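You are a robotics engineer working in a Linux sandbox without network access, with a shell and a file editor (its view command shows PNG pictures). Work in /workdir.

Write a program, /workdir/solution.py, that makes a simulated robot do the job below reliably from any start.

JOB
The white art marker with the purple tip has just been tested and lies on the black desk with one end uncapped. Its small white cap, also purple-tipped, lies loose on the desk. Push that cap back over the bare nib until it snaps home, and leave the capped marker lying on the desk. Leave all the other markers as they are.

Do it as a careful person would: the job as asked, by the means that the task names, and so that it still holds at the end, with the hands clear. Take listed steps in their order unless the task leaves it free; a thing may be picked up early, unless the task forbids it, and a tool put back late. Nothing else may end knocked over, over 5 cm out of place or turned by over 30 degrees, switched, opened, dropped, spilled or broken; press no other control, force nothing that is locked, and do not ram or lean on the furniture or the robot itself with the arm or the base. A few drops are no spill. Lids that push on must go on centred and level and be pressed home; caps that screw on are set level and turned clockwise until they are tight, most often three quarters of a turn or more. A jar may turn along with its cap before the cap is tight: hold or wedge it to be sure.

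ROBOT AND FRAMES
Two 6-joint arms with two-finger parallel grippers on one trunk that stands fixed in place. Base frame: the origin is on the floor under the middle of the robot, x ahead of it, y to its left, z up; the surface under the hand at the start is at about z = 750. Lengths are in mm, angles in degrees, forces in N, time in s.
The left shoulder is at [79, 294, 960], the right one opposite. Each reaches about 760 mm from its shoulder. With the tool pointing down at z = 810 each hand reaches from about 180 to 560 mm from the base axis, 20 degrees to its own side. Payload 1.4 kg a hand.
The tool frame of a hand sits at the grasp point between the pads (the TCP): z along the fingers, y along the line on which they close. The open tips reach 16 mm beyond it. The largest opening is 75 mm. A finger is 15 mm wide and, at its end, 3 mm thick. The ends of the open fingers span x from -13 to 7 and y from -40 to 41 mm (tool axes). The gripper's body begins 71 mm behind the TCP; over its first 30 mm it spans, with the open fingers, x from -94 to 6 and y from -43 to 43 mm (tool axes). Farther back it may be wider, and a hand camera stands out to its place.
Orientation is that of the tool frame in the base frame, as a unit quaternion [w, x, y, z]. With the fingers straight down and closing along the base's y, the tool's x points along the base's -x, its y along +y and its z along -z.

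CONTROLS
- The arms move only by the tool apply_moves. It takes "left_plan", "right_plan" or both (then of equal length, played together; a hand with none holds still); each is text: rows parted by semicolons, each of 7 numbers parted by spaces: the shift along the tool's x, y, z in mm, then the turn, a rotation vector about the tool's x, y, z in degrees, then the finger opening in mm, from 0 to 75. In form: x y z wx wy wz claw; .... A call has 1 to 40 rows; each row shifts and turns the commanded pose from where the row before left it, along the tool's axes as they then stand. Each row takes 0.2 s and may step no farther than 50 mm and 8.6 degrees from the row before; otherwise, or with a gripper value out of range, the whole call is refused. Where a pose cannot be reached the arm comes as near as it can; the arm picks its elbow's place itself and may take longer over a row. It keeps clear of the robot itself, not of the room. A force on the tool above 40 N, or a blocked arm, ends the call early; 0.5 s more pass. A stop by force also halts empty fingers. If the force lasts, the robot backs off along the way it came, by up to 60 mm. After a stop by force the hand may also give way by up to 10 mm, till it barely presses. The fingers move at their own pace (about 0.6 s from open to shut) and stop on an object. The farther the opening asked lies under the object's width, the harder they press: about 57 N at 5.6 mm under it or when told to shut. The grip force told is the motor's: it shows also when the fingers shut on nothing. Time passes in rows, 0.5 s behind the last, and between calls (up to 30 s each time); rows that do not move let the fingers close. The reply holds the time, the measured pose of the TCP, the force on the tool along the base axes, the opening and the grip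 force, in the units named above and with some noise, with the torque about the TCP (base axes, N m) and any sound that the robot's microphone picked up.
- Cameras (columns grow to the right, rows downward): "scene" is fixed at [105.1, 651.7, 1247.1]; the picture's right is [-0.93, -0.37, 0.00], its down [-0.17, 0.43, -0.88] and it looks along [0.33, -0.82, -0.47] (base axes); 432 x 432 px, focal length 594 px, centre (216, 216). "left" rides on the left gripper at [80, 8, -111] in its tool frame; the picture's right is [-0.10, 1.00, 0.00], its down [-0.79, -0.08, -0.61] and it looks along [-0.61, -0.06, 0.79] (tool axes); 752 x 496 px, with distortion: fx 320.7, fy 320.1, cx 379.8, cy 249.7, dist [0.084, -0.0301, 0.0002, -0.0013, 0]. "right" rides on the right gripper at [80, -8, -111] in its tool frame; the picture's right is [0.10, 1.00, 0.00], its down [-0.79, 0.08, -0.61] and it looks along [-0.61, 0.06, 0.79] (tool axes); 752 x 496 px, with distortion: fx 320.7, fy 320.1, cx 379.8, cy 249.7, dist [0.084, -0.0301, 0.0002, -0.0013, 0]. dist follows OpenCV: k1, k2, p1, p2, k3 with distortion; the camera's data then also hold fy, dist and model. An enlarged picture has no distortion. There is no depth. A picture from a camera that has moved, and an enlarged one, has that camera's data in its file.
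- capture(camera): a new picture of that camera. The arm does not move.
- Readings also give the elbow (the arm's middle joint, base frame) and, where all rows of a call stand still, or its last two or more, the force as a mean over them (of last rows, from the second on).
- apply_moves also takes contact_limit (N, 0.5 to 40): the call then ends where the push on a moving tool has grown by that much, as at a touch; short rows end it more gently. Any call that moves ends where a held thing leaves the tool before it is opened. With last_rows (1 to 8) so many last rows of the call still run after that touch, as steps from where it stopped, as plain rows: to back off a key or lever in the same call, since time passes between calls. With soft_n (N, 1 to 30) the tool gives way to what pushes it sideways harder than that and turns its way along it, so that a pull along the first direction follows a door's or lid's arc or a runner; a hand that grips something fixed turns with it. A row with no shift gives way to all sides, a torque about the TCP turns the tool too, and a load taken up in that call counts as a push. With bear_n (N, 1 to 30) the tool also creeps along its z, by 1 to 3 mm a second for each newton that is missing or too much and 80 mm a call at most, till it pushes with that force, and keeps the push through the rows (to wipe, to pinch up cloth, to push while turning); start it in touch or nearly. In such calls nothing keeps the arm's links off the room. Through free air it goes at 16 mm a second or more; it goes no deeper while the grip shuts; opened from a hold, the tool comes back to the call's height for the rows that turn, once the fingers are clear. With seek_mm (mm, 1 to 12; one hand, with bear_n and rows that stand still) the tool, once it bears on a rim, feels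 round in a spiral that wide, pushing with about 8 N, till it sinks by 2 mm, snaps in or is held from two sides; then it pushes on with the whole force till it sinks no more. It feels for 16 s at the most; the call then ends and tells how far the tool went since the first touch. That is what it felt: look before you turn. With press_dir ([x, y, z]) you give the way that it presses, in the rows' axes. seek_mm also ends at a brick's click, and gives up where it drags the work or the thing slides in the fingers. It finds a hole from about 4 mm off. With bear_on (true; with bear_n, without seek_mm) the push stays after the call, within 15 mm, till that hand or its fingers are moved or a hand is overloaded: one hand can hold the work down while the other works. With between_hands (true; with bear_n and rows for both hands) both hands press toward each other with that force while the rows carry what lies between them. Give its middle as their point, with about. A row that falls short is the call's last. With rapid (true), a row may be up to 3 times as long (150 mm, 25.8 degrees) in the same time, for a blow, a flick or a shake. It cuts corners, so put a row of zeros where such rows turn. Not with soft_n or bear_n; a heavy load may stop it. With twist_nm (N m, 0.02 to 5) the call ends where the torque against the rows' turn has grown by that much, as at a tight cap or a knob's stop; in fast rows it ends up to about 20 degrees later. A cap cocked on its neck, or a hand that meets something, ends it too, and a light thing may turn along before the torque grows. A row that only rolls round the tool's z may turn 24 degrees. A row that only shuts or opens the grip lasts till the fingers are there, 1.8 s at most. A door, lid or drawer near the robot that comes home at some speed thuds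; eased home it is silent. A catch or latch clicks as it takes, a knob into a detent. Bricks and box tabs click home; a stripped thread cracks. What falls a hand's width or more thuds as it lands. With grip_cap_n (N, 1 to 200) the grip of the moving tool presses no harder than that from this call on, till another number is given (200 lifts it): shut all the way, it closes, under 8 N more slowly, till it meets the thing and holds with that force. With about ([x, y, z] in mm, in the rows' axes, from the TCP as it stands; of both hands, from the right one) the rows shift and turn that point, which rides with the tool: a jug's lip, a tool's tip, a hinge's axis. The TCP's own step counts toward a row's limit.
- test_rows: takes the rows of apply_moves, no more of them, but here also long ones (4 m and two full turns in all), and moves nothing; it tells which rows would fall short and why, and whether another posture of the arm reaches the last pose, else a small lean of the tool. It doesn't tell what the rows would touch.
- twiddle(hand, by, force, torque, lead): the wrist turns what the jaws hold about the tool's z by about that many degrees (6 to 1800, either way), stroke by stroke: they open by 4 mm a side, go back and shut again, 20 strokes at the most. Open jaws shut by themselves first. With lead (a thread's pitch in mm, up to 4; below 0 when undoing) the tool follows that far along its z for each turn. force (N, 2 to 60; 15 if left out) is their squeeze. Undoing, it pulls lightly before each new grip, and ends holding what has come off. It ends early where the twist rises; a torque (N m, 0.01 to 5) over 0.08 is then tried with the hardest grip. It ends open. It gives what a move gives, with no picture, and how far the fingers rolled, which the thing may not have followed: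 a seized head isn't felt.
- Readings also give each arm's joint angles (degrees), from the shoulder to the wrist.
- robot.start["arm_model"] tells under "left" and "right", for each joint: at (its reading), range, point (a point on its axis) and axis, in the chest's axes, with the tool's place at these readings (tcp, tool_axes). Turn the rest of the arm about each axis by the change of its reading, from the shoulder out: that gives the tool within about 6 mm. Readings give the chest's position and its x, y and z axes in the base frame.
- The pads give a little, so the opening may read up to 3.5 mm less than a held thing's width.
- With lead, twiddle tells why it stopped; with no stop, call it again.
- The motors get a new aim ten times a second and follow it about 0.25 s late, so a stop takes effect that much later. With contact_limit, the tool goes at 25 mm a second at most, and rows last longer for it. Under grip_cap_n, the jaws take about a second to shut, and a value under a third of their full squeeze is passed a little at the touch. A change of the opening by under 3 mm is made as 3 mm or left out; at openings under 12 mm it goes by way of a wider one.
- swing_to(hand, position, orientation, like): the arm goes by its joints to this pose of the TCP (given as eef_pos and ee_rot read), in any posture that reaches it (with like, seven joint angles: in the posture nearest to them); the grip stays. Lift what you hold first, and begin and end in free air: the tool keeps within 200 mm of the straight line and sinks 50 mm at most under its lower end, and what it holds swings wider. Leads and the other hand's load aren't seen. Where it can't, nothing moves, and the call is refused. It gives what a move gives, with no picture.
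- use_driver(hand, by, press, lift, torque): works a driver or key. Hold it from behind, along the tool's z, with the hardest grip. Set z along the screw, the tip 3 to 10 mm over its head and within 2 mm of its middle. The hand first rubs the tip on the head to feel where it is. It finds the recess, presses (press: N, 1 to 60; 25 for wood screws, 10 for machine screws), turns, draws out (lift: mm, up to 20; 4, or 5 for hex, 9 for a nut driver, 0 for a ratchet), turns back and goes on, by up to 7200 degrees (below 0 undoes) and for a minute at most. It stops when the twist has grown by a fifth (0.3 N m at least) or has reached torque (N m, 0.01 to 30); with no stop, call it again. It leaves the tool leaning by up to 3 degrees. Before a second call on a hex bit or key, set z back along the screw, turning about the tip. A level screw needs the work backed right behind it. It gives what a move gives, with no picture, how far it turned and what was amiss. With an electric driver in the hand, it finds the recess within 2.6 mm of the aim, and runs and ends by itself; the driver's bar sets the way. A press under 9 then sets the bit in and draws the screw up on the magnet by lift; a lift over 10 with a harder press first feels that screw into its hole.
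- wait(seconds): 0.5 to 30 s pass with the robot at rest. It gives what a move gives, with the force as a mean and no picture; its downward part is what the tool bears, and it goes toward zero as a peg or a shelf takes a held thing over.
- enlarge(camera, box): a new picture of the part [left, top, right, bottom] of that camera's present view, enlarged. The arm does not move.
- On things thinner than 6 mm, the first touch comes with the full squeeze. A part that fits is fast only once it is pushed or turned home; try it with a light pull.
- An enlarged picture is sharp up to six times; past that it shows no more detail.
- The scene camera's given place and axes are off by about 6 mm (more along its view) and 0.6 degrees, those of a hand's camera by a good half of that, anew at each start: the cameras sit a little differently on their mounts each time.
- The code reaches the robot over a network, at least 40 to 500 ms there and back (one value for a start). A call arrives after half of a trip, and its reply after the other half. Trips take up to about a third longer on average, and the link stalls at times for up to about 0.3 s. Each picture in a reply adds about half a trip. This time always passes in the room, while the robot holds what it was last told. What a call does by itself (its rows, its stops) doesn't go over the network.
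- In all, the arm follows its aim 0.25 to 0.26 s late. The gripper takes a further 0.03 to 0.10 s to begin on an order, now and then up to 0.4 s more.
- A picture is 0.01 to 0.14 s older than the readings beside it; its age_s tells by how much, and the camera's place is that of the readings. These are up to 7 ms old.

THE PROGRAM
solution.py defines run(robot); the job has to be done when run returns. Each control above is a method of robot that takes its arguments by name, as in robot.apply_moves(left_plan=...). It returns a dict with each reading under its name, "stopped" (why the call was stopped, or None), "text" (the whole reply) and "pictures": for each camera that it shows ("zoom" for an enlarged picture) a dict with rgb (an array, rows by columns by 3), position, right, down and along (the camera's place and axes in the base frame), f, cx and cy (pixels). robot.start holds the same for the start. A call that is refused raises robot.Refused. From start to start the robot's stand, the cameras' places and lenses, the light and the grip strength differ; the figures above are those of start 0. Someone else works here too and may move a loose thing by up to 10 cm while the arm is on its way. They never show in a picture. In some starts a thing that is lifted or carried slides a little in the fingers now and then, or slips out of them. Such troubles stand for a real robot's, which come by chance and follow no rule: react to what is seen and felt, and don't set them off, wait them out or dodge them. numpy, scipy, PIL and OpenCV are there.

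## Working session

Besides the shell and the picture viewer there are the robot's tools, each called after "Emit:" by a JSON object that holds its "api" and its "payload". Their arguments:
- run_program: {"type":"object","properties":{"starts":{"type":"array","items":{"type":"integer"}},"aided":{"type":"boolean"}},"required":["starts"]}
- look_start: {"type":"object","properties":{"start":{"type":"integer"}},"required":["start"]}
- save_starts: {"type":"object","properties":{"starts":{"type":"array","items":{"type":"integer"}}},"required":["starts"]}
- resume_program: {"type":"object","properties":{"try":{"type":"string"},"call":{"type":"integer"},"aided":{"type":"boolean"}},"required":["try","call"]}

Start 0 reads:
clock: 0.0
left_eef_pos: [336.6, 205.1, 936.9]
left_ee_rot: [0.001, 0.001, 1.0, -0.002]
left_wrist_force: [-0.1, -0.6, -0.4]
left_ft_torque: [0.0, 0.0, -0.01]
left_opening: 75.0
left_grasp_force: 0.1
left_joint angles: [16.4, 14.1, 0.0, 98.4, 67.3, 89.8, 16.3]
left_elbow: [141.0, 275.9, 1216.2]
right_eef_pos: [272.9, -29.6, 978.7]
right_ee_rot: [0.005, 0.0, 1.0, 0.002]
right_wrist_force: [0.8, 0.6, 1.4]
right_ft_torque: [-0.01, -0.01, 0.02]
right_opening: 75.0
right_grasp_force: 0.0
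right_joint angles: [46.6, 21.9, 0.0, 78.6, 78.9, 90.2, 46.5]
right_elbow: [141.1, -213.9, 1205.0]
chest position: [-0.2, 0.0, 960.0]
chest axes: [[1.0, 0.0, 0.0], [0.0, 1.0, 0.0], [0.0, 0.0, 1.0]]
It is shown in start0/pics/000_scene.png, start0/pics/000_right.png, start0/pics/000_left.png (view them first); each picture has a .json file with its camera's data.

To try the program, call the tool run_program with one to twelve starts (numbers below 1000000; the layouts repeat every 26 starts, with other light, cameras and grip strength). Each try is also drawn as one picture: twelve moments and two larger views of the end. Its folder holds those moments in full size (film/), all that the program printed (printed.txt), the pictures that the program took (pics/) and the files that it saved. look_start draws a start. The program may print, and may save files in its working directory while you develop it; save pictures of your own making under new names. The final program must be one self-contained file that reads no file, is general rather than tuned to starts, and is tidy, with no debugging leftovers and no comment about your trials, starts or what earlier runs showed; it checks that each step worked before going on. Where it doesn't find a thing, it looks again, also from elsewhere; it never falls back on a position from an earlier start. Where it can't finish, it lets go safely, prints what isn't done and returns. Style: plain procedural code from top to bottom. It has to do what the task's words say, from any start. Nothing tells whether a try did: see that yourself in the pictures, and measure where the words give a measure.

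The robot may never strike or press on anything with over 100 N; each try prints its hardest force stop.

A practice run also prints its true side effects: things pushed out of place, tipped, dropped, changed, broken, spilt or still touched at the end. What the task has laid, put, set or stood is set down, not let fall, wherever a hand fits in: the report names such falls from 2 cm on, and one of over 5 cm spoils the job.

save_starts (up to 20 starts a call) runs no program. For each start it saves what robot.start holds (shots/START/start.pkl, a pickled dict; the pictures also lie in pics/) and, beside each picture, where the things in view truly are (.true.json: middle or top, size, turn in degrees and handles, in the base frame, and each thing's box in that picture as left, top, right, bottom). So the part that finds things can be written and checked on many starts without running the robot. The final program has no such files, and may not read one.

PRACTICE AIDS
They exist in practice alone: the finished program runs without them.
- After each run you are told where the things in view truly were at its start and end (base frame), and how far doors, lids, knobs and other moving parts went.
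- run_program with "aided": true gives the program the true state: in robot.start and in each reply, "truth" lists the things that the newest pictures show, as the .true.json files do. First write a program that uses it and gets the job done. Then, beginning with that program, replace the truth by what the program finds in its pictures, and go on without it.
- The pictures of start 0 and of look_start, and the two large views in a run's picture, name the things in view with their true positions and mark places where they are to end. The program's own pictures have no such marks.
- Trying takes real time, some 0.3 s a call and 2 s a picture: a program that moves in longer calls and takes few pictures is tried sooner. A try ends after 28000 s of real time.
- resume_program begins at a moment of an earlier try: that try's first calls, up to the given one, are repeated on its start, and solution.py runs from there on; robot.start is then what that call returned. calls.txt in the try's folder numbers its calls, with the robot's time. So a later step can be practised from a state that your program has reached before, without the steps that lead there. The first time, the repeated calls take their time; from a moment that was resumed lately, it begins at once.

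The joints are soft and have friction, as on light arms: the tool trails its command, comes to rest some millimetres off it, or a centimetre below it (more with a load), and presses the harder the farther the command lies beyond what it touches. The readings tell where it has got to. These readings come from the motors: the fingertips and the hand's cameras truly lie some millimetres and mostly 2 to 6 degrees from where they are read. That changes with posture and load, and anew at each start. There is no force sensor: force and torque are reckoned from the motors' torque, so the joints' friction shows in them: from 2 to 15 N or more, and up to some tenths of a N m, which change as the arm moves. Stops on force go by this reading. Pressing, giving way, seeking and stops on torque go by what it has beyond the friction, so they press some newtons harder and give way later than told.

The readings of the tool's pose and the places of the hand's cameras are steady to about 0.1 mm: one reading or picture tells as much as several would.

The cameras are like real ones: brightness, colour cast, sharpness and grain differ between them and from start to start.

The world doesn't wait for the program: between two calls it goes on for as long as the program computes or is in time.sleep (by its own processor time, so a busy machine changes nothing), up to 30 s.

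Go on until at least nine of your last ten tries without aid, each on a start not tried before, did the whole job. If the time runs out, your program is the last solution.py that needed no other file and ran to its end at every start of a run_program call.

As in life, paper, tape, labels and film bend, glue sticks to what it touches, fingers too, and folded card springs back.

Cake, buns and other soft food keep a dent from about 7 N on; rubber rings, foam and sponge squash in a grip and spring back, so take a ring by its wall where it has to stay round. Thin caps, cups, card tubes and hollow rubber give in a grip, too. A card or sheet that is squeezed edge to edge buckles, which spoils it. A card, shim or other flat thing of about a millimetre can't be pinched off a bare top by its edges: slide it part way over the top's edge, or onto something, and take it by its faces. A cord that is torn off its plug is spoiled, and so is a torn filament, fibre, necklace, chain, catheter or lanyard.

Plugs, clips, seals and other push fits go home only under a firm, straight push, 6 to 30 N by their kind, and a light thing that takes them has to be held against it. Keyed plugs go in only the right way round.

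```bash
cd /workdir; ls -laR . | head -50; cat start0/pics/*.json; nproc; free -g; python3 -V
```

```text
.:
total 16
drwxr-xr-x  4 agent agent 4096 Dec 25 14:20 .
drwxr-xr-x 22 root  root  4096 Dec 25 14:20 ..
drwxr-xr-x  2 agent agent 4096 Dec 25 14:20 pics
drwxr-xr-x  3 agent agent 4096 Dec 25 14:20 start0

./pics:
total 8
drwxr-xr-x 2 agent agent 4096 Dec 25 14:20 .
drwxr-xr-x 4 agent agent 4096 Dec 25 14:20 ..

./start0:
total 12
drwxr-xr-x 3 agent agent 4096 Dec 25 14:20 .
drwxr-xr-x 4 agent agent 4096 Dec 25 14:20 ..
drwxr-xr-x 2 agent agent 4096 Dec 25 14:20 pics

./start0/pics:
total 1216
drwxr-xr-x 2 agent agent   4096 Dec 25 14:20 .
drwxr-xr-x 3 agent agent   4096 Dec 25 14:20 ..
-rw-r--r-- 1 agent agent    274 Jan  1  1970 000_left.json
-rw-r--r-- 1 agent agent 413989 Jan  1  1970 000_left.png
-rw-r--r-- 1 agent agent    273 Jan  1  1970 000_right.json
-rw-r--r-- 1 agent agent 539444 Jan  1  1970 000_right.png
-rw-r--r-- 1 agent agent    197 Jan  1  1970 000_scene.json
-rw-r--r-- 1 agent agent 263225 Jan  1  1970 000_scene.png
{"position": [256.0, 213.3, 1047.5], "right": [0.1006, 0.9949, -0.0045], "down": [0.7863, -0.0768, 0.6131], "along": [0.6096, -0.0653, -0.79], "f": 320.7, "cx": 379.8, "cy": 249.7, "fy": 320.1, "dist": [0.084, -0.0301, 0.0002, -0.0013, 0], "model": "radial", "age_s": 0.033}{"position": [189.8, -37.9, 1088.9], "right": [-0.0968, 0.9952, 0.004], "down": [0.7809, 0.0734, 0.6204], "along": [0.6172, 0.0633, -0.7843], "f": 320.7, "cx": 379.8, "cy": 249.7, "fy": 320.1, "dist": [0.084, -0.0301, 0.0002, -0.0013, 0], "model": "radial", "age_s": 0.039}{"position": [105.1, 651.7, 1247.1], "right": [-0.9293, -0.3693, 0.0], "down": [-0.1725, 0.4342, -0.8841], "along": [0.3265, -0.8217, -0.4672], "f": 593.5, "cx": 216.0, "cy": 216.0, "age_s": 0.086}2
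               total        used        free      shared  buff/cache   available
Mem:               3           0           3           0           0           3
Swap:              0           0           0
Python 3.13.15
```

View /workdir/start0/pics/000_scene.png

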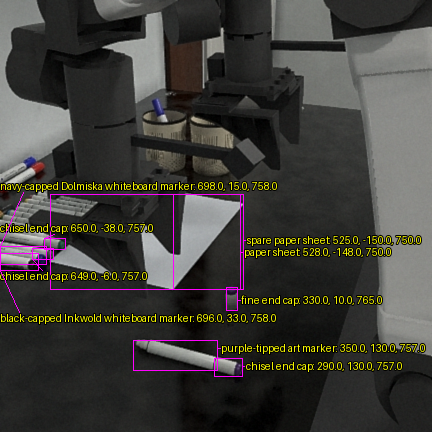

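View /workdir/start0/pics/000_right.png

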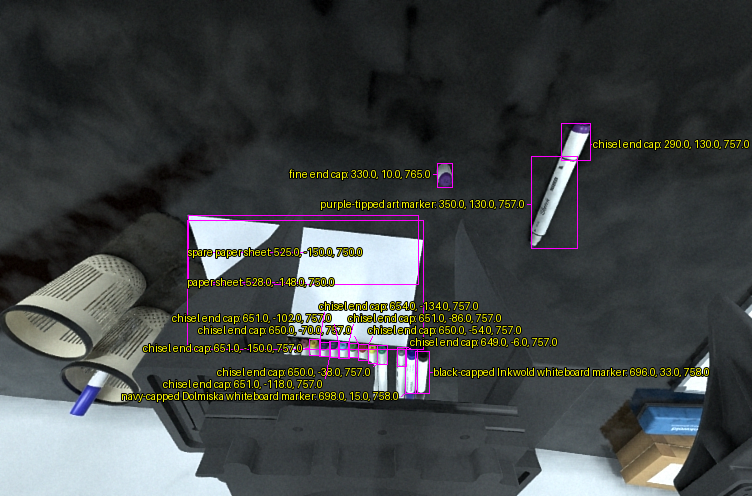

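View /workdir/start0/pics/000_left.png

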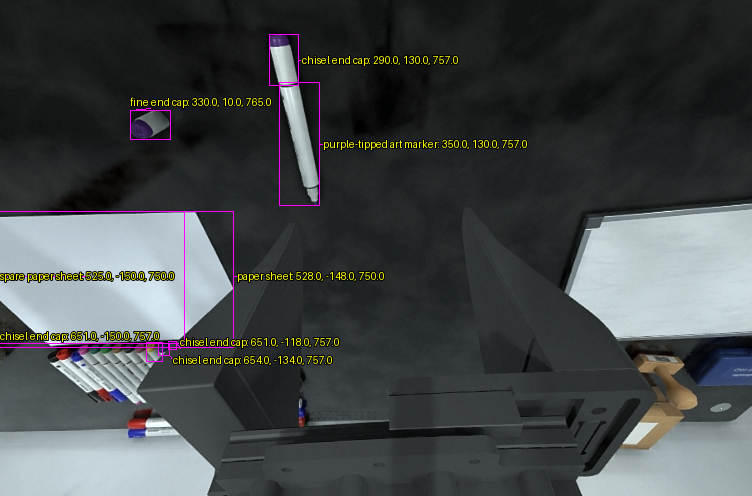

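Emit:
{"api": "save_starts", "payload": {"starts": [0,1,2,3,4,5,6,7,8,9,10,11,12]}}

```text
shots/0: start.pkl, pics/000_scene.true.json, pics/000_right.true.json, pics/000_left.true.json
shots/1: start.pkl, pics/000_scene.true.json, pics/000_right.true.json, pics/000_left.true.json
shots/2: start.pkl, pics/000_scene.true.json, pics/000_right.true.json, pics/000_left.true.json
shots/3: start.pkl, pics/000_scene.true.json, pics/000_right.true.json, pics/000_left.true.json
shots/4: start.pkl, pics/000_scene.true.json, pics/000_right.true.json, pics/000_left.true.json
shots/5: start.pkl, pics/000_scene.true.json, pics/000_right.true.json, pics/000_left.true.json
shots/6: start.pkl, pics/000_scene.true.json, pics/000_right.true.json, pics/000_left.true.json
shots/7: start.pkl, pics/000_scene.true.json, pics/000_right.true.json, pics/000_left.true.json
shots/8: start.pkl, pics/000_scene.true.json, pics/000_right.true.json, pics/000_left.true.json
shots/9: start.pkl, pics/000_scene.true.json, pics/000_right.true.json, pics/000_left.true.json
shots/10: start.pkl, pics/000_scene.true.json, pics/000_right.true.json, pics/000_left.true.json
shots/11: start.pkl, pics/000_scene.true.json, pics/000_right.true.json, pics/000_left.true.json
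shots/12: start.pkl, pics/000_scene.true.json, pics/000_right.true.json, pics/000_left.true.json
```

```bash
cd /workdir; ls -R shots/0; cat shots/0/pics/000_right.true.json; echo; cat shots/0/pics/000_left.true.json; python3 -c "
import pickle
d=pickle.load(open('shots/0/start.pkl','rb'))
for k,v in d.items():
    if k=='pictures':
        for c,p in v.items():
            print(c,{a:(b if a!='rgb' else b.shape) for a,b in p.items()})
    else: print(k,repr(v))
"
```

```text
shots/0:
pics
start.pkl

shots/0/pics:
000_left.json
000_left.png
000_left.true.json
000_right.json
000_right.png
000_right.true.json
000_scene.json
000_scene.png
000_scene.true.json
{"time_s": 0.0, "things": [{"name": "purple-tipped art marker", "centre": [350.0, 130.0, 757.0], "size": [15.0, 14.0, 134.0], "yaw": -90.0, "tilt": 90, "foot_top_z": [750.0, 764.0], "box": [531, 156, 577, 248]}, {"name": "chisel end cap", "centre": [290.0, 130.0, 757.0], "size": [15.0, 14.0, 31.0], "yaw": 90.0, "tilt": 90, "foot_top_z": [750.0, 764.0], "box": [561, 123, 590, 160]}, {"name": "fine end cap", "centre": [330.0, 10.0, 765.0], "size": [15.0, 14.0, 31.0], "yaw": -90.0, "tilt": 0, "foot_top_z": [750.0, 781.0], "box": [437, 163, 452, 187]}, {"name": "spare paper sheet", "centre": [525.0, -150.0, 750.0], "corners": [[628.0, -301.0, 750.0], [633.0, -4.0, 750.0], [423.0, 0.0, 750.0], [418.0, -297.0, 750.0]], "top_z": 750.0, "own_corners": [[423.0, 0.0, 750.0], [418.0, -297.0, 750.0], [628.0, -301.0, 750.0], [633.0, -4.0, 750.0]], "lies_open": 1.0, "box": [188, 215, 418, 284]}, {"name": "paper sheet", "centre": [528.0, -148.0, 750.0], "corners": [[633.0, -296.0, 752.0], [633.0, 1.0, 750.0], [423.0, 0.0, 750.0], [424.0, -297.0, 752.0]], "top_z": 752.0, "own_corners": [[423.0, 0.0, 750.0], [424.0, -297.0, 752.0], [633.0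, -296.0, 752.0], [633.0, 1.0, 750.0]], "lies_open": 1.0, "box": [187, 220, 423, 349]}, {"name": "chisel end cap", "centre": [649.0, -6.0, 757.0], "size": [15.0, 14.0, 31.0], "yaw": 94.0, "tilt": 90, "foot_top_z": [750.0, 764.0], "box": [397, 347, 406, 366]}, {"name": "chisel end cap", "centre": [650.0, -38.0, 757.0], "size": [15.0, 14.0, 31.0], "yaw": 94.0, "tilt": 90, "foot_top_z": [750.0, 764.0], "box": [377, 345, 387, 364]}, {"name": "chisel end cap", "centre": [650.0, -54.0, 757.0], "size": [15.0, 14.0, 31.0], "yaw": 94.0, "tilt": 90, "foot_top_z": [750.0, 764.0], "box": [368, 345, 377, 363]}, {"name": "chisel end cap", "centre": [650.0, -70.0, 757.0], "size": [15.0, 14.0, 31.0], "yaw": 94.0, "tilt": 90, "foot_top_z": [750.0, 764.0], "box": [358, 344, 368, 360]}, {"name": "chisel end cap", "centre": [651.0, -86.0, 757.0], "size": [15.0, 14.0, 31.0], "yaw": 93.0, "tilt": 90, "foot_top_z": [750.0, 764.0], "box": [348, 343, 358, 357]}, {"name": "black-capped Inkwold whiteboard marker", "centre": [696.0, 33.0, 758.0], "size": [17.0, 17.0, 117.0], "yaw": -86.0, "tilt": 90, "foot_top_z": [750.0, 767.0], "box": [415, 351, 429, 393]}, {"name": "chisel end cap", "centre": [651.0, -102.0, 757.0], "size": [15.0, 14.0, 31.0], "yaw": 92.0, "tilt": 90, "foot_top_z": [750.0, 764.0], "box": [338, 342, 349, 358]}, {"name": "chisel end cap", "centre": [651.0, -118.0, 757.0], "size": [15.0, 14.0, 31.0], "yaw": 92.0, "tilt": 90, "foot_top_z": [750.0, 764.0], "box": [329, 341, 339, 357]}, {"name": "chisel end cap", "centre": [654.0, -134.0, 757.0], "size": [15.0, 14.0, 31.0], "yaw": 92.0, "tilt": 90, "foot_top_z": [750.0, 764.0], "box": [319, 342, 330, 356]}, {"name": "navy-capped Dolmiska whiteboard marker", "centre": [698.0, 15.0, 758.0], "size": [17.0, 17.0, 124.0], "yaw": -86.0, "tilt":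 90, "foot_top_z": [750.0, 767.0], "box": [405, 349, 417, 393]}, {"name": "chisel end cap", "centre": [651.0, -150.0, 757.0], "size": [15.0, 14.0, 31.0], "yaw": 92.0, "tilt": 90, "foot_top_z": [750.0, 764.0], "box": [309, 339, 320, 355]}]}
{"time_s": 0.0, "things": [{"name": "purple-tipped art marker", "centre": [350.0, 130.0, 757.0], "size": [15.0, 14.0, 134.0], "yaw": -90.0, "tilt": 90, "foot_top_z": [750.0, 764.0], "box": [279, 82, 319, 205]}, {"name": "chisel end cap", "centre": [290.0, 130.0, 757.0], "size": [15.0, 14.0, 31.0], "yaw": 90.0, "tilt": 90, "foot_top_z": [750.0, 764.0], "box": [269, 34, 298, 85]}, {"name": "fine end cap", "centre": [330.0, 10.0, 765.0], "size": [15.0, 14.0, 31.0], "yaw": -90.0, "tilt": 0, "foot_top_z": [750.0, 781.0], "box": [130, 110, 170, 139]}, {"name": "spare paper sheet", "centre": [525.0, -150.0, 750.0], "corners": [[628.0, -301.0, 750.0], [633.0, -4.0, 750.0], [423.0, 0.0, 750.0], [418.0, -297.0, 750.0]], "top_z": 750.0, "own_corners": [[423.0, 0.0, 750.0], [418.0, -297.0, 750.0], [628.0, -301.0, 750.0], [633.0, -4.0, 750.0]], "lies_open": 1.0, "box": [-9, 211, 184, 343]}, {"name": "paper sheet", "centre": [528.0, -148.0, 750.0], "corners": [[633.0, -296.0, 752.0], [633.0, 1.0, 750.0], [423.0, 0.0, 750.0], [424.0, -297.0, 752.0]], "top_z": 752.0, "own_corners": [[423.0, 0.0, 750.0], [424.0, -297.0, 752.0], [633.0, -296.0, 752.0], [633.0, 1.0, 750.0]], "lies_open": 1.0, "box": [-9, 211, 233, 347]}, {"name": "chisel end cap", "centre": [649.0, -6.0, 757.0], "size": [15.0, 14.0, 31.0], "yaw": 94.0, "tilt": 90, "foot_top_z": [750.0, 764.0]}, {"name": "chisel end cap", "centre": [650.0, -38.0, 757.0], "size": [15.0, 14.0, 31.0], "yaw": 94.0, "tilt": 90, "foot_top_z": [750.0, 764.0]}, {"name": "chisel end cap", "centre": [650.0, -54.0,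 757.0], "size": [15.0, 14.0, 31.0], "yaw": 94.0, "tilt": 90, "foot_top_z": [750.0, 764.0]}, {"name": "chisel end cap", "centre": [650.0, -70.0, 757.0], "size": [15.0, 14.0, 31.0], "yaw": 94.0, "tilt": 90, "foot_top_z": [750.0, 764.0]}, {"name": "chisel end cap", "centre": [651.0, -86.0, 757.0], "size": [15.0, 14.0, 31.0], "yaw": 93.0, "tilt": 90, "foot_top_z": [750.0, 764.0]}, {"name": "black-capped Inkwold whiteboard marker", "centre": [696.0, 33.0, 758.0], "size": [17.0, 17.0, 117.0], "yaw": -86.0, "tilt": 90, "foot_top_z": [750.0, 767.0]}, {"name": "chisel end cap", "centre": [651.0, -102.0, 757.0], "size": [15.0, 14.0, 31.0], "yaw": 92.0, "tilt": 90, "foot_top_z": [750.0, 764.0]}, {"name": "chisel end cap", "centre": [651.0, -118.0, 757.0], "size": [15.0, 14.0, 31.0], "yaw": 92.0, "tilt": 90, "foot_top_z": [750.0, 764.0], "box": [168, 341, 176, 349]}, {"name": "chisel end cap", "centre": [654.0, -134.0, 757.0], "size": [15.0, 14.0, 31.0], "yaw": 92.0, "tilt": 90, "foot_top_z": [750.0, 764.0], "box": [158, 343, 169, 355]}, {"name": "navy-capped Dolmiska whiteboard marker", "centre": [698.0, 15.0, 758.0], "size": [17.0, 17.0, 124.0], "yaw": -86.0, "tilt": 90, "foot_top_z": [750.0, 767.0]}, {"name": "chisel end cap", "centre": [651.0, -150.0, 757.0], "size": [15.0, 14.0, 31.0], "yaw": 92.0, "tilt": 90, "foot_top_z": [750.0, 764.0], "box": [146, 342, 162, 361]}]}stopped None
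text 'clock: 0.0\nleft_eef_pos: [336.6, 205.1, 936.9]\nleft_ee_rot: [0.001, 0.001, 1.0, -0.002]\nleft_wrist_force: [-0.1, -0.6, -0.4]\nleft_ft_torque: [0.0, 0.0, -0.01]\nleft_opening: 75.0\nleft_grasp_force: 0.1\nleft_joint angles: [16.4, 14.1, 0.0, 98.4, 67.3, 89.8, 16.3]\nleft_elbow: [141.0, 275.9, 1216.2]\nright_eef_pos: [272.9, -29.6, 978.7]\nright_ee_rot: [0.005, 0.0, 1.0, 0.002]\nright_wrist_force: [0.8, 0.6, 1.4]\nright_ft_torque: [-0.01, -0.01, 0.02]\nright_opening: 75.0\nright_grasp_force: 0.0\nright_joint angles: [46.6, 21.9, 0.0, 78.6, 78.9, 90.2, 46.5]\nright_elbow: [141.1, -213.9, 1205.0]\nchest position: [-0.2, 0.0, 960.0]\nchest axes: [[1.0, 0.0, 0.0], [0.0, 1.0, 0.0], [0.0, 0.0, 1.0]]'
clock 0.0
left_eef_pos [336.6, 205.1, 936.9]
left_ee_rot [0.001, 0.001, 1.0, -0.002]
left_wrist_force [-0.1, -0.6, -0.4]
left_ft_torque [0.0, 0.0, -0.01]
left_opening 75.0
left_grasp_force 0.1
left_joint angles [16.4, 14.1, 0.0, 98.4, 67.3, 89.8, 16.3]
left_elbow [141.0, 275.9, 1216.2]
right_eef_pos [272.9, -29.6, 978.7]
right_ee_rot [0.005, 0.0, 1.0, 0.002]
right_wrist_force [0.8, 0.6, 1.4]
right_ft_torque [-0.01, -0.01, 0.02]
right_opening 75.0
right_grasp_force 0.0
right_joint angles [46.6, 21.9, 0.0, 78.6, 78.9, 90.2, 46.5]
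right_elbow [141.1, -213.9, 1205.0]
chest position [-0.2, 0.0, 960.0]
chest axes [[1.0, 0.0, 0.0], [0.0, 1.0, 0.0], [0.0, 0.0, 1.0]]
scene {'position': array([ 105.1,  651.7, 1247.1]), 'right': array([-0.9293, -0.3693,  0.    ]), 'down': array([-0.1725,  0.4342, -0.8841]), 'along': array([ 0.3265, -0.8217, -0.4672]), 'f': 593.5, 'cx': 216.0, 'cy': 216.0, 'age_s': 0.086, 'rgb': (432, 432, 3)}
right {'position': array([ 189.8,  -37.9, 1088.9]), 'right': array([-0.0968,  0.9952,  0.004 ]), 'down': array([0.7809, 0.0734, 0.6204]), 'along': array([ 0.6172,  0.0633, -0.7843]), 'f': 320.7, 'cx': 379.8, 'cy': 249.7, 'fy': 320.1, 'dist': array([ 0.084 , -0.0301,  0.0002, -0.0013,  0.    ]), 'model': 'radial', 'age_s': 0.039, 'rgb': (496, 752, 3)}
left {'position': array([ 256. ,  213.3, 1047.5]), 'right': array([ 0.1006,  0.9949, -0.0045]), 'down': array([ 0.7863, -0.0768,  0.6131]), 'along': array([ 0.6096, -0.0653, -0.79  ]), 'f': 320.7, 'cx': 379.8, 'cy': 249.7, 'fy': 320.1, 'dist': array([ 0.084 , -0.0301,  0.0002, -0.0013,  0.    ]), 'model': 'radial', 'age_s': 0.033, 'rgb': (496, 752, 3)}
arm_model {'left': {'at': [16.43, 14.15, 0.0, 98.43, 67.29, 89.83, 16.34], 'range': [[-148.0, 173.0], [-88.0, 118.0], [0.0, 0.0], [2.0, 175.0], [-88.0, 88.0], [2.0, 178.0], [-118.0, 118.0]], 'point': [[60.0, 300.0, -40.9], [79.2, 294.3, 0.0], [79.2, 294.3, 0.0], [141.1, 276.1, 256.0], [380.1, 205.6, 217.3], [418.2, 194.4, 143.4], [380.4, 205.4, 108.0]], 'axis': [[0.0, 0.0, -1.0], [0.2828, 0.9592, 0.0], [0.0, 0.0, 0.0], [0.2828, 0.9592, 0.0], [0.2828, 0.9592, 0.0], [0.9592, -0.2828, 0.0024], [-0.0014, 0.0036, 1.0]], 'slides': [False, False, False, False, False, False, False], 'tcp': [336.6, 205.0, -23.0], 'tool_axes': [[-1.0, 0.0016, -0.0014], [0.0016, 1.0, -0.0036], [0.0014, -0.0036, -1.0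]]}, 'right': {'at': [46.55, 21.88, 0.0, 78.58, 78.86, 90.22, 46.51], 'range': [[-148.0, 173.0], [-88.0, 118.0], [0.0, 0.0], [2.0, 175.0], [-88.0, 88.0], [2.0, 178.0], [-118.0, 118.0]], 'point': [[60.0, -300.0, -40.9], [73.7, -285.5, 0.0], [73.7, -285.5, 0.0], [141.4, -214.0, 245.0], [314.6, -31.2, 259.5], [342.3, -1.9, 186.0], [315.6, -30.4, 150.2]], 'axis': [[0.0, 0.0, 1.0], [-0.726, 0.6877, 0.0], [0.0, 0.0, 0.0], [-0.726, 0.6877, 0.0], [-0.726, 0.6877, 0.0], [-0.6876, -0.726, -0.0119], [0.011, 0.006, -0.9999]], 'slides': [False, False, False, False, False, False, False], 'tcp': [273.0, -29.6, 18.7], 'tool_axes': [[-0.9999, -0.0008, -0.011], [-0.0008, 1.0, 0.006], [0.011, 0.006, -0.9999]]}}
```

Emit:
{"api": "save_starts", "payload": {"starts": [13,14,15,16,17,18,19,20,21,22,23,24,25]}}

```text
shots/13: start.pkl, pics/000_scene.true.json, pics/000_right.true.json, pics/000_left.true.json
shots/14: start.pkl, pics/000_scene.true.json, pics/000_right.true.json, pics/000_left.true.json
shots/15: start.pkl, pics/000_scene.true.json, pics/000_right.true.json, pics/000_left.true.json
shots/16: start.pkl, pics/000_scene.true.json, pics/000_right.true.json, pics/000_left.true.json
shots/17: start.pkl, pics/000_scene.true.json, pics/000_right.true.json, pics/000_left.true.json
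shots/18: start.pkl, pics/000_scene.true.json, pics/000_right.true.json, pics/000_left.true.json
shots/19: start.pkl, pics/000_scene.true.json, pics/000_right.true.json, pics/000_left.true.json
shots/20: start.pkl, pics/000_scene.true.json, pics/000_right.true.json, pics/000_left.true.json
shots/21: start.pkl, pics/000_scene.true.json, pics/000_right.true.json, pics/000_left.true.json
shots/22: start.pkl, pics/000_scene.true.json, pics/000_right.true.json, pics/000_left.true.json
shots/23: start.pkl, pics/000_scene.true.json, pics/000_right.true.json, pics/000_left.true.json
shots/24: start.pkl, pics/000_scene.true.json, pics/000_right.true.json, pics/000_left.true.json
shots/25: start.pkl, pics/000_scene.true.json, pics/000_right.true.json, pics/000_left.true.json
```

```bash
cd /workdir; cat > /tmp/ls.py <<'E'
import json,pickle,glob,numpy as np
from PIL import Image
for s in range(26):
    d=pickle.load(open(f'shots/{s}/start.pkl','rb'))
    T={}
    for c in ['scene','left','right']:
        for t in json.load(open(f'shots/{s}/pics/000_{c}.true.json'))['things']:
            k=(t['name'],tuple(t['centre']))
            T.setdefault(k,[t,''])
            if 'box' in t: T[k][1]+=c[0]
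    print(s,d['left_eef_pos'],d['right_eef_pos'],d['chest position'], d['pictures']['scene']['position'])
    for (n,c),(t,v) in T.items():
        if 'purple' in n or 'fine' in n or ('chisel' in n and c[0]<560):
            print('    ',n,c,t['size'],t['yaw'],t['tilt'],t['foot_top_z'],v)
        elif n=='paper sheet': print('    ',n,c)
for c,(w,h) in dict(scene=(432,432),left=(752,496),right=(752,496)).items():
  for part in range(2):
    sc=0.5 if c!='scene' else 0.8
    W,H=int(w*sc),int(h*sc)
    im=Image.new('RGB',(W*4,H*4))
    for i in range(13):
        s=part*13+i
        d=pickle.load(open(f'shots/{s}/start.pkl','rb'))
        im.paste(Image.fromarray(d['pictures'][c]['rgb']).resize((W,H),Image.LANCZOS),((i%4)*W,(i//4)*H))
    im.save(f'/tmp/m_{c}_{part}.png')
E
python3 /tmp/ls.py
```

```text
0 [336.6, 205.1, 936.9] [272.9, -29.6, 978.7] [-0.2, 0.0, 960.0] [ 105.1  651.7 1247.1]
     purple-tipped art marker (350.0, 130.0, 757.0) [15.0, 14.0, 134.0] -90.0 90 [750.0, 764.0] slr
     chisel end cap (290.0, 130.0, 757.0) [15.0, 14.0, 31.0] 90.0 90 [750.0, 764.0] slr
     fine end cap (330.0, 10.0, 765.0) [15.0, 14.0, 31.0] -90.0 0 [750.0, 781.0] slr
     paper sheet (528.0, -148.0, 750.0)
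1 [355.8, 171.4, 937.7] [358.3, -165.8, 937.6] [0.1, -0.1, 960.0] [ 685.5  102.5 1470. ]
     purple-tipped art marker (400.0, 80.0, 757.0) [15.0, 14.0, 134.0] -90.0 90 [750.0, 764.0] slr
     chisel end cap (340.0, 80.0, 757.0) [15.0, 14.0, 31.0] 90.0 90 [750.0, 764.0] slr
     fine end cap (380.0, -40.0, 765.0) [15.0, 14.0, 31.0] -90.0 0 [750.0, 781.0] slr
     paper sheet (578.0, -198.0, 750.0)
2 [251.1, 471.9, 1012.0] [305.0, -136.1, 987.0] [0.1, -0.1, 960.0] [  10.   794.1 1298.8]
     purple-tipped art marker (350.0, 80.0, 757.0) [15.0, 14.0, 134.0] -90.0 90 [750.0, 764.0] slr
     fine end cap (330.0, -40.0, 765.0) [15.0, 14.0, 31.0] -90.0 0 [750.0, 781.0] sr
     chisel end cap (290.0, 80.0, 757.0) [15.0, 14.0, 31.0] 90.0 90 [750.0, 764.0] slr
     paper sheet (528.0, -198.0, 750.0)
3 [331.1, 212.2, 974.0] [265.8, -58.9, 964.9] [-0.1, -0.0, 960.0] [ 527.5 -368.5 1353. ]
     purple-tipped art marker (350.0, 130.0, 757.0) [15.0, 14.0, 134.0] -90.0 90 [750.0, 764.0] slr
     fine end cap (330.0, 10.0, 765.0) [15.0, 14.0, 31.0] -90.0 0 [750.0, 781.0] slr
     chisel end cap (290.0, 130.0, 757.0) [15.0, 14.0, 31.0] 90.0 90 [750.0, 764.0] slr
     paper sheet (528.0, -148.0, 750.0)
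4 [364.1, 149.0, 937.6] [317.7, -97.8, 968.3] [0.1, 0.0, 960.2] [ 782.5 -279.5 1278.9]
     purple-tipped art marker (400.0, 80.0, 757.0) [15.0, 14.0, 134.0] -90.0 90 [750.0, 764.0] slr
     chisel end cap (340.0, 80.0, 757.0) [15.0, 14.0, 31.0] 90.0 90 [750.0, 764.0] slr
     fine end cap (380.0, -40.0, 765.0) [15.0, 14.0, 31.0] -90.0 0 [750.0, 781.0] slr
     paper sheet (578.0, -198.0, 750.0)
5 [350.8, 185.8, 937.9] [364.7, -148.9, 937.4] [-0.1, -0.1, 960.0] [ -57.5  284.  1459.2]
     purple-tipped art marker (350.0, 80.0, 757.0) [15.0, 14.0, 134.0] -90.0 90 [750.0, 764.0] slr
     fine end cap (330.0, -40.0, 765.0) [15.0, 14.0, 31.0] -90.0 0 [750.0, 781.0] slr
     chisel end cap (290.0, 80.0, 757.0) [15.0, 14.0, 31.0] 90.0 90 [750.0, 764.0] slr
     paper sheet (528.0, -198.0, 750.0)
6 [287.4, 169.3, 1023.2] [327.3, -69.5, 937.9] [-0.2, 0.0, 960.0] [-176.9  312.4 1373.8]
     purple-tipped art marker (350.0, 130.0, 757.0) [15.0, 14.0, 134.0] -90.0 90 [750.0, 764.0] slr
     fine end cap (330.0, 10.0, 765.0) [15.0, 14.0, 31.0] -90.0 0 [750.0, 781.0] slr
     chisel end cap (290.0, 130.0, 757.0) [15.0, 14.0, 31.0] 90.0 90 [750.0, 764.0] slr
     paper sheet (528.0, -148.0, 750.0)
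7 [371.9, 192.4, 937.6] [313.6, -110.7, 992.1] [0.1, -0.0, 959.9] [ 717.4   80.4 1442.8]
     purple-tipped art marker (400.0, 80.0, 757.0) [15.0, 14.0, 134.0] -90.0 90 [750.0, 764.0] slr
     chisel end cap (340.0, 80.0, 757.0) [15.0, 14.0, 31.0] 90.0 90 [750.0, 764.0] slr
     fine end cap (380.0, -40.0, 765.0) [15.0, 14.0, 31.0] -90.0 0 [750.0, 781.0] slr
     paper sheet (578.0, -198.0, 750.0)
8 [359.0, 164.0, 937.6] [312.3, -122.0, 999.2] [0.0, 0.0, 960.3] [ 775.9   17.7 1343.5]
     purple-tipped art marker (350.0, 80.0, 757.0) [15.0, 14.0, 134.0] -90.0 90 [750.0, 764.0] slr
     chisel end cap (290.0, 80.0, 757.0) [15.0, 14.0, 31.0] 90.0 90 [750.0, 764.0] slr
     fine end cap (330.0, -40.0, 765.0) [15.0, 14.0, 31.0] -90.0 0 [750.0, 781.0] slr
     paper sheet (528.0, -198.0, 750.0)
9 [307.1, 248.7, 992.5] [268.6, -41.7, 957.3] [0.1, -0.1, 960.0] [-208.5  347.  1371.5]
     purple-tipped art marker (350.0, 130.0, 757.0) [15.0, 14.0, 134.0] -90.0 90 [750.0, 764.0] slr
     fine end cap (330.0, 10.0, 765.0) [15.0, 14.0, 31.0] -90.0 0 [750.0, 781.0] slr
     chisel end cap (290.0, 130.0, 757.0) [15.0, 14.0, 31.0] 90.0 90 [750.0, 764.0] slr
     paper sheet (528.0, -148.0, 750.0)
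10 [252.4, 470.2, 1007.0] [366.3, -147.1, 937.6] [-0.1, 0.1, 960.1] [ 760.5  349.2 1510.7]
     purple-tipped art marker (400.0, 80.0, 757.0) [15.0, 14.0, 134.0] -90.0 90 [750.0, 764.0] slr
     fine end cap (380.0, -40.0, 765.0) [15.0, 14.0, 31.0] -90.0 0 [750.0, 781.0] sr
     paper sheet (578.0, -198.0, 750.0)
     chisel end cap (340.0, 80.0, 757.0) [15.0, 14.0, 31.0] 90.0 90 [750.0, 764.0] slr
11 [356.7, 219.5, 936.7] [370.7, -135.8, 937.2] [0.0, -0.0, 960.0] [ 663.9  -28.  1442.8]
     purple-tipped art marker (350.0, 80.0, 757.0) [15.0, 14.0, 134.0] -90.0 90 [750.0, 764.0] slr
     fine end cap (330.0, -40.0, 765.0) [15.0, 14.0, 31.0] -90.0 0 [750.0, 781.0] slr
     chisel end cap (290.0, 80.0, 757.0) [15.0, 14.0, 31.0] 90.0 90 [750.0, 764.0] slr
     paper sheet (528.0, -198.0, 750.0)
12 [326.1, 221.5, 970.6] [328.3, -65.0, 937.2] [-0.2, -0.0, 960.0] [ -60.4  853.3 1516.6]
     purple-tipped art marker (350.0, 130.0, 757.0) [15.0, 14.0, 134.0] -90.0 90 [750.0, 764.0] slr
     fine end cap (330.0, 10.0, 765.0) [15.0, 14.0, 31.0] -90.0 0 [750.0, 781.0] slr
     chisel end cap (290.0, 130.0, 757.0) [15.0, 14.0, 31.0] 90.0 90 [750.0, 764.0] slr
     paper sheet (528.0, -148.0, 750.0)
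13 [393.9, 238.0, 937.3] [319.3, -97.7, 937.4] [-0.1, -0.1, 960.0] [ 733.9  244.8 1419.1]
     purple-tipped art marker (400.0, 80.0, 757.0) [15.0, 14.0, 134.0] -90.0 90 [750.0, 764.0] slr
     fine end cap (380.0, -40.0, 765.0) [15.0, 14.0, 31.0] -90.0 0 [750.0, 781.0] slr
     chisel end cap (340.0, 80.0, 757.0) [15.0, 14.0, 31.0] 90.0 90 [750.0, 764.0] slr
     paper sheet (578.0, -198.0, 750.0)
14 [344.3, 196.2, 962.8] [386.0, -177.6, 937.4] [0.1, -0.1, 959.8] [ 310.8  602.7 1244.1]
     purple-tipped art marker (350.0, 80.0, 757.0) [15.0, 14.0, 134.0] -90.0 90 [750.0, 764.0] slr
     fine end cap (330.0, -40.0, 765.0) [15.0, 14.0, 31.0] -90.0 0 [750.0, 781.0] slr
     paper sheet (528.0, -198.0, 750.0)
     chisel end cap (290.0, 80.0, 757.0) [15.0, 14.0, 31.0] 90.0 90 [750.0, 764.0] sl
15 [296.1, 156.1, 987.5] [303.1, -137.9, 998.0] [0.1, 0.0, 960.2] [ 811.1   25.6 1363.9]
     purple-tipped art marker (400.0, 80.0, 757.0) [15.0, 14.0, 134.0] -90.0 90 [750.0, 764.0] slr
     chisel end cap (340.0, 80.0, 757.0) [15.0, 14.0, 31.0] 90.0 90 [750.0, 764.0] slr
     fine end cap (380.0, -40.0, 765.0) [15.0, 14.0, 31.0] -90.0 0 [750.0, 781.0] slr
     paper sheet (578.0, -198.0, 750.0)
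16 [337.3, 207.2, 937.4] [303.3, -139.7, 998.8] [-0.1, 0.1, 960.0] [ 116.4 -535.1 1261.2]
     purple-tipped art marker (350.0, 80.0, 757.0) [15.0, 14.0, 134.0] -90.0 90 [750.0, 764.0] slr
     chisel end cap (290.0, 80.0, 757.0) [15.0, 14.0, 31.0] 90.0 90 [750.0, 764.0] slr
     fine end cap (330.0, -40.0, 765.0) [15.0, 14.0, 31.0] -90.0 0 [750.0, 781.0] slr
     paper sheet (528.0, -198.0, 750.0)
17 [306.1, 133.4, 1006.2] [303.4, -137.9, 999.9] [-0.1, -0.1, 960.0] [ 575.4  522.2 1256.4]
     purple-tipped art marker (400.0, 80.0, 757.0) [15.0, 14.0, 134.0] -90.0 90 [750.0, 764.0] slr
     chisel end cap (340.0, 80.0, 757.0) [15.0, 14.0, 31.0] 90.0 90 [750.0, 764.0] slr
     fine end cap (380.0, -40.0, 765.0) [15.0, 14.0, 31.0] -90.0 0 [750.0, 781.0] slr
     paper sheet (578.0, -198.0, 750.0)
18 [340.6, 203.2, 961.2] [300.3, -143.1, 1021.3] [-0.1, -0.2, 960.0] [  92.6  545.  1325.3]
     purple-tipped art marker (350.0, 80.0, 757.0) [15.0, 14.0, 134.0] -90.0 90 [750.0, 764.0] slr
     chisel end cap (290.0, 80.0, 757.0) [15.0, 14.0, 31.0] 90.0 90 [750.0, 764.0] slr
     fine end cap (330.0, -40.0, 765.0) [15.0, 14.0, 31.0] -90.0 0 [750.0, 781.0] slr
     paper sheet (528.0, -198.0, 750.0)
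19 [303.1, 139.2, 1016.3] [316.7, -108.9, 972.6] [-0.0, -0.0, 960.2] [ 722.4   91.6 1441.7]
     purple-tipped art marker (400.0, 80.0, 757.0) [15.0, 14.0, 134.0] -90.0 90 [750.0, 764.0] slr
     fine end cap (380.0, -40.0, 765.0) [15.0, 14.0, 31.0] -90.0 0 [750.0, 781.0] slr
     chisel end cap (340.0, 80.0, 757.0) [15.0, 14.0, 31.0] 90.0 90 [750.0, 764.0] slr
     paper sheet (578.0, -198.0, 750.0)
20 [300.1, 144.3, 984.9] [315.6, -105.0, 937.8] [-0.1, 0.0, 959.9] [ -77.2 -368.5 1363.4]
     purple-tipped art marker (350.0, 80.0, 757.0) [15.0, 14.0, 134.0] -90.0 90 [750.0, 764.0] slr
     fine end cap (330.0, -40.0, 765.0) [15.0, 14.0, 31.0] -90.0 0 [750.0, 781.0] slr
     chisel end cap (290.0, 80.0, 757.0) [15.0, 14.0, 31.0] 90.0 90 [750.0, 764.0] slr
     paper sheet (528.0, -198.0, 750.0)
21 [352.8, 179.9, 937.6] [262.6, -78.6, 983.8] [-0.0, -0.1, 960.0] [ 807.4  141.9 1349. ]
     purple-tipped art marker (400.0, 80.0, 757.0) [15.0, 14.0, 134.0] -90.0 90 [750.0, 764.0] slr
     chisel end cap (340.0, 80.0, 757.0) [15.0, 14.0, 31.0] 90.0 90 [750.0, 764.0] slr
     fine end cap (380.0, -40.0, 765.0) [15.0, 14.0, 31.0] -90.0 0 [750.0, 781.0] slr
     paper sheet (578.0, -198.0, 750.0)
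22 [344.8, 193.4, 937.7] [321.2, -89.3, 937.4] [0.0, 0.1, 960.0] [ 670.2  164.9 1439.5]
     purple-tipped art marker (350.0, 80.0, 757.0) [15.0, 14.0, 134.0] -90.0 90 [750.0, 764.0] slr
     fine end cap (330.0, -40.0, 765.0) [15.0, 14.0, 31.0] -90.0 0 [750.0, 781.0] slr
     chisel end cap (290.0, 80.0, 757.0) [15.0, 14.0, 31.0] 90.0 90 [750.0, 764.0] slr
     paper sheet (528.0, -198.0, 750.0)
23 [359.3, 165.7, 940.2] [260.7, -77.5, 1014.4] [-0.2, -0.0, 960.0] [ 764.1  132.5 1340.9]
     purple-tipped art marker (350.0, 80.0, 757.0) [15.0, 14.0, 134.0] -90.0 90 [750.0, 764.0] slr
     chisel end cap (290.0, 80.0, 757.0) [15.0, 14.0, 31.0] 90.0 90 [750.0, 764.0] slr
     fine end cap (330.0, -40.0, 765.0) [15.0, 14.0, 31.0] -90.0 0 [750.0, 781.0] slr
     paper sheet (528.0, -198.0, 750.0)
24 [360.5, 222.7, 977.4] [365.5, -146.8, 937.8] [-0.0, -0.1, 960.0] [-461.5  584.3 1410.8]
     purple-tipped art marker (350.0, 80.0, 757.0) [15.0, 14.0, 134.0] -90.0 90 [750.0, 764.0] slr
     fine end cap (330.0, -40.0, 765.0) [15.0, 14.0, 31.0] -90.0 0 [750.0, 781.0] slr
     paper sheet (528.0, -198.0, 750.0)
     chisel end cap (290.0, 80.0, 757.0) [15.0, 14.0, 31.0] 90.0 90 [750.0, 764.0] slr
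25 [283.0, 177.9, 997.4] [310.3, -120.6, 993.2] [-0.0, -0.0, 960.0] [ 635.8  102.5 1464.7]
     purple-tipped art marker (350.0, 80.0, 757.0) [15.0, 14.0, 134.0] -90.0 90 [750.0, 764.0] slr
     fine end cap (330.0, -40.0, 765.0) [15.0, 14.0, 31.0] -90.0 0 [750.0, 781.0] slr
     chisel end cap (290.0, 80.0, 757.0) [15.0, 14.0, 31.0] 90.0 90 [750.0, 764.0] slr
     paper sheet (528.0, -198.0, 750.0)
```

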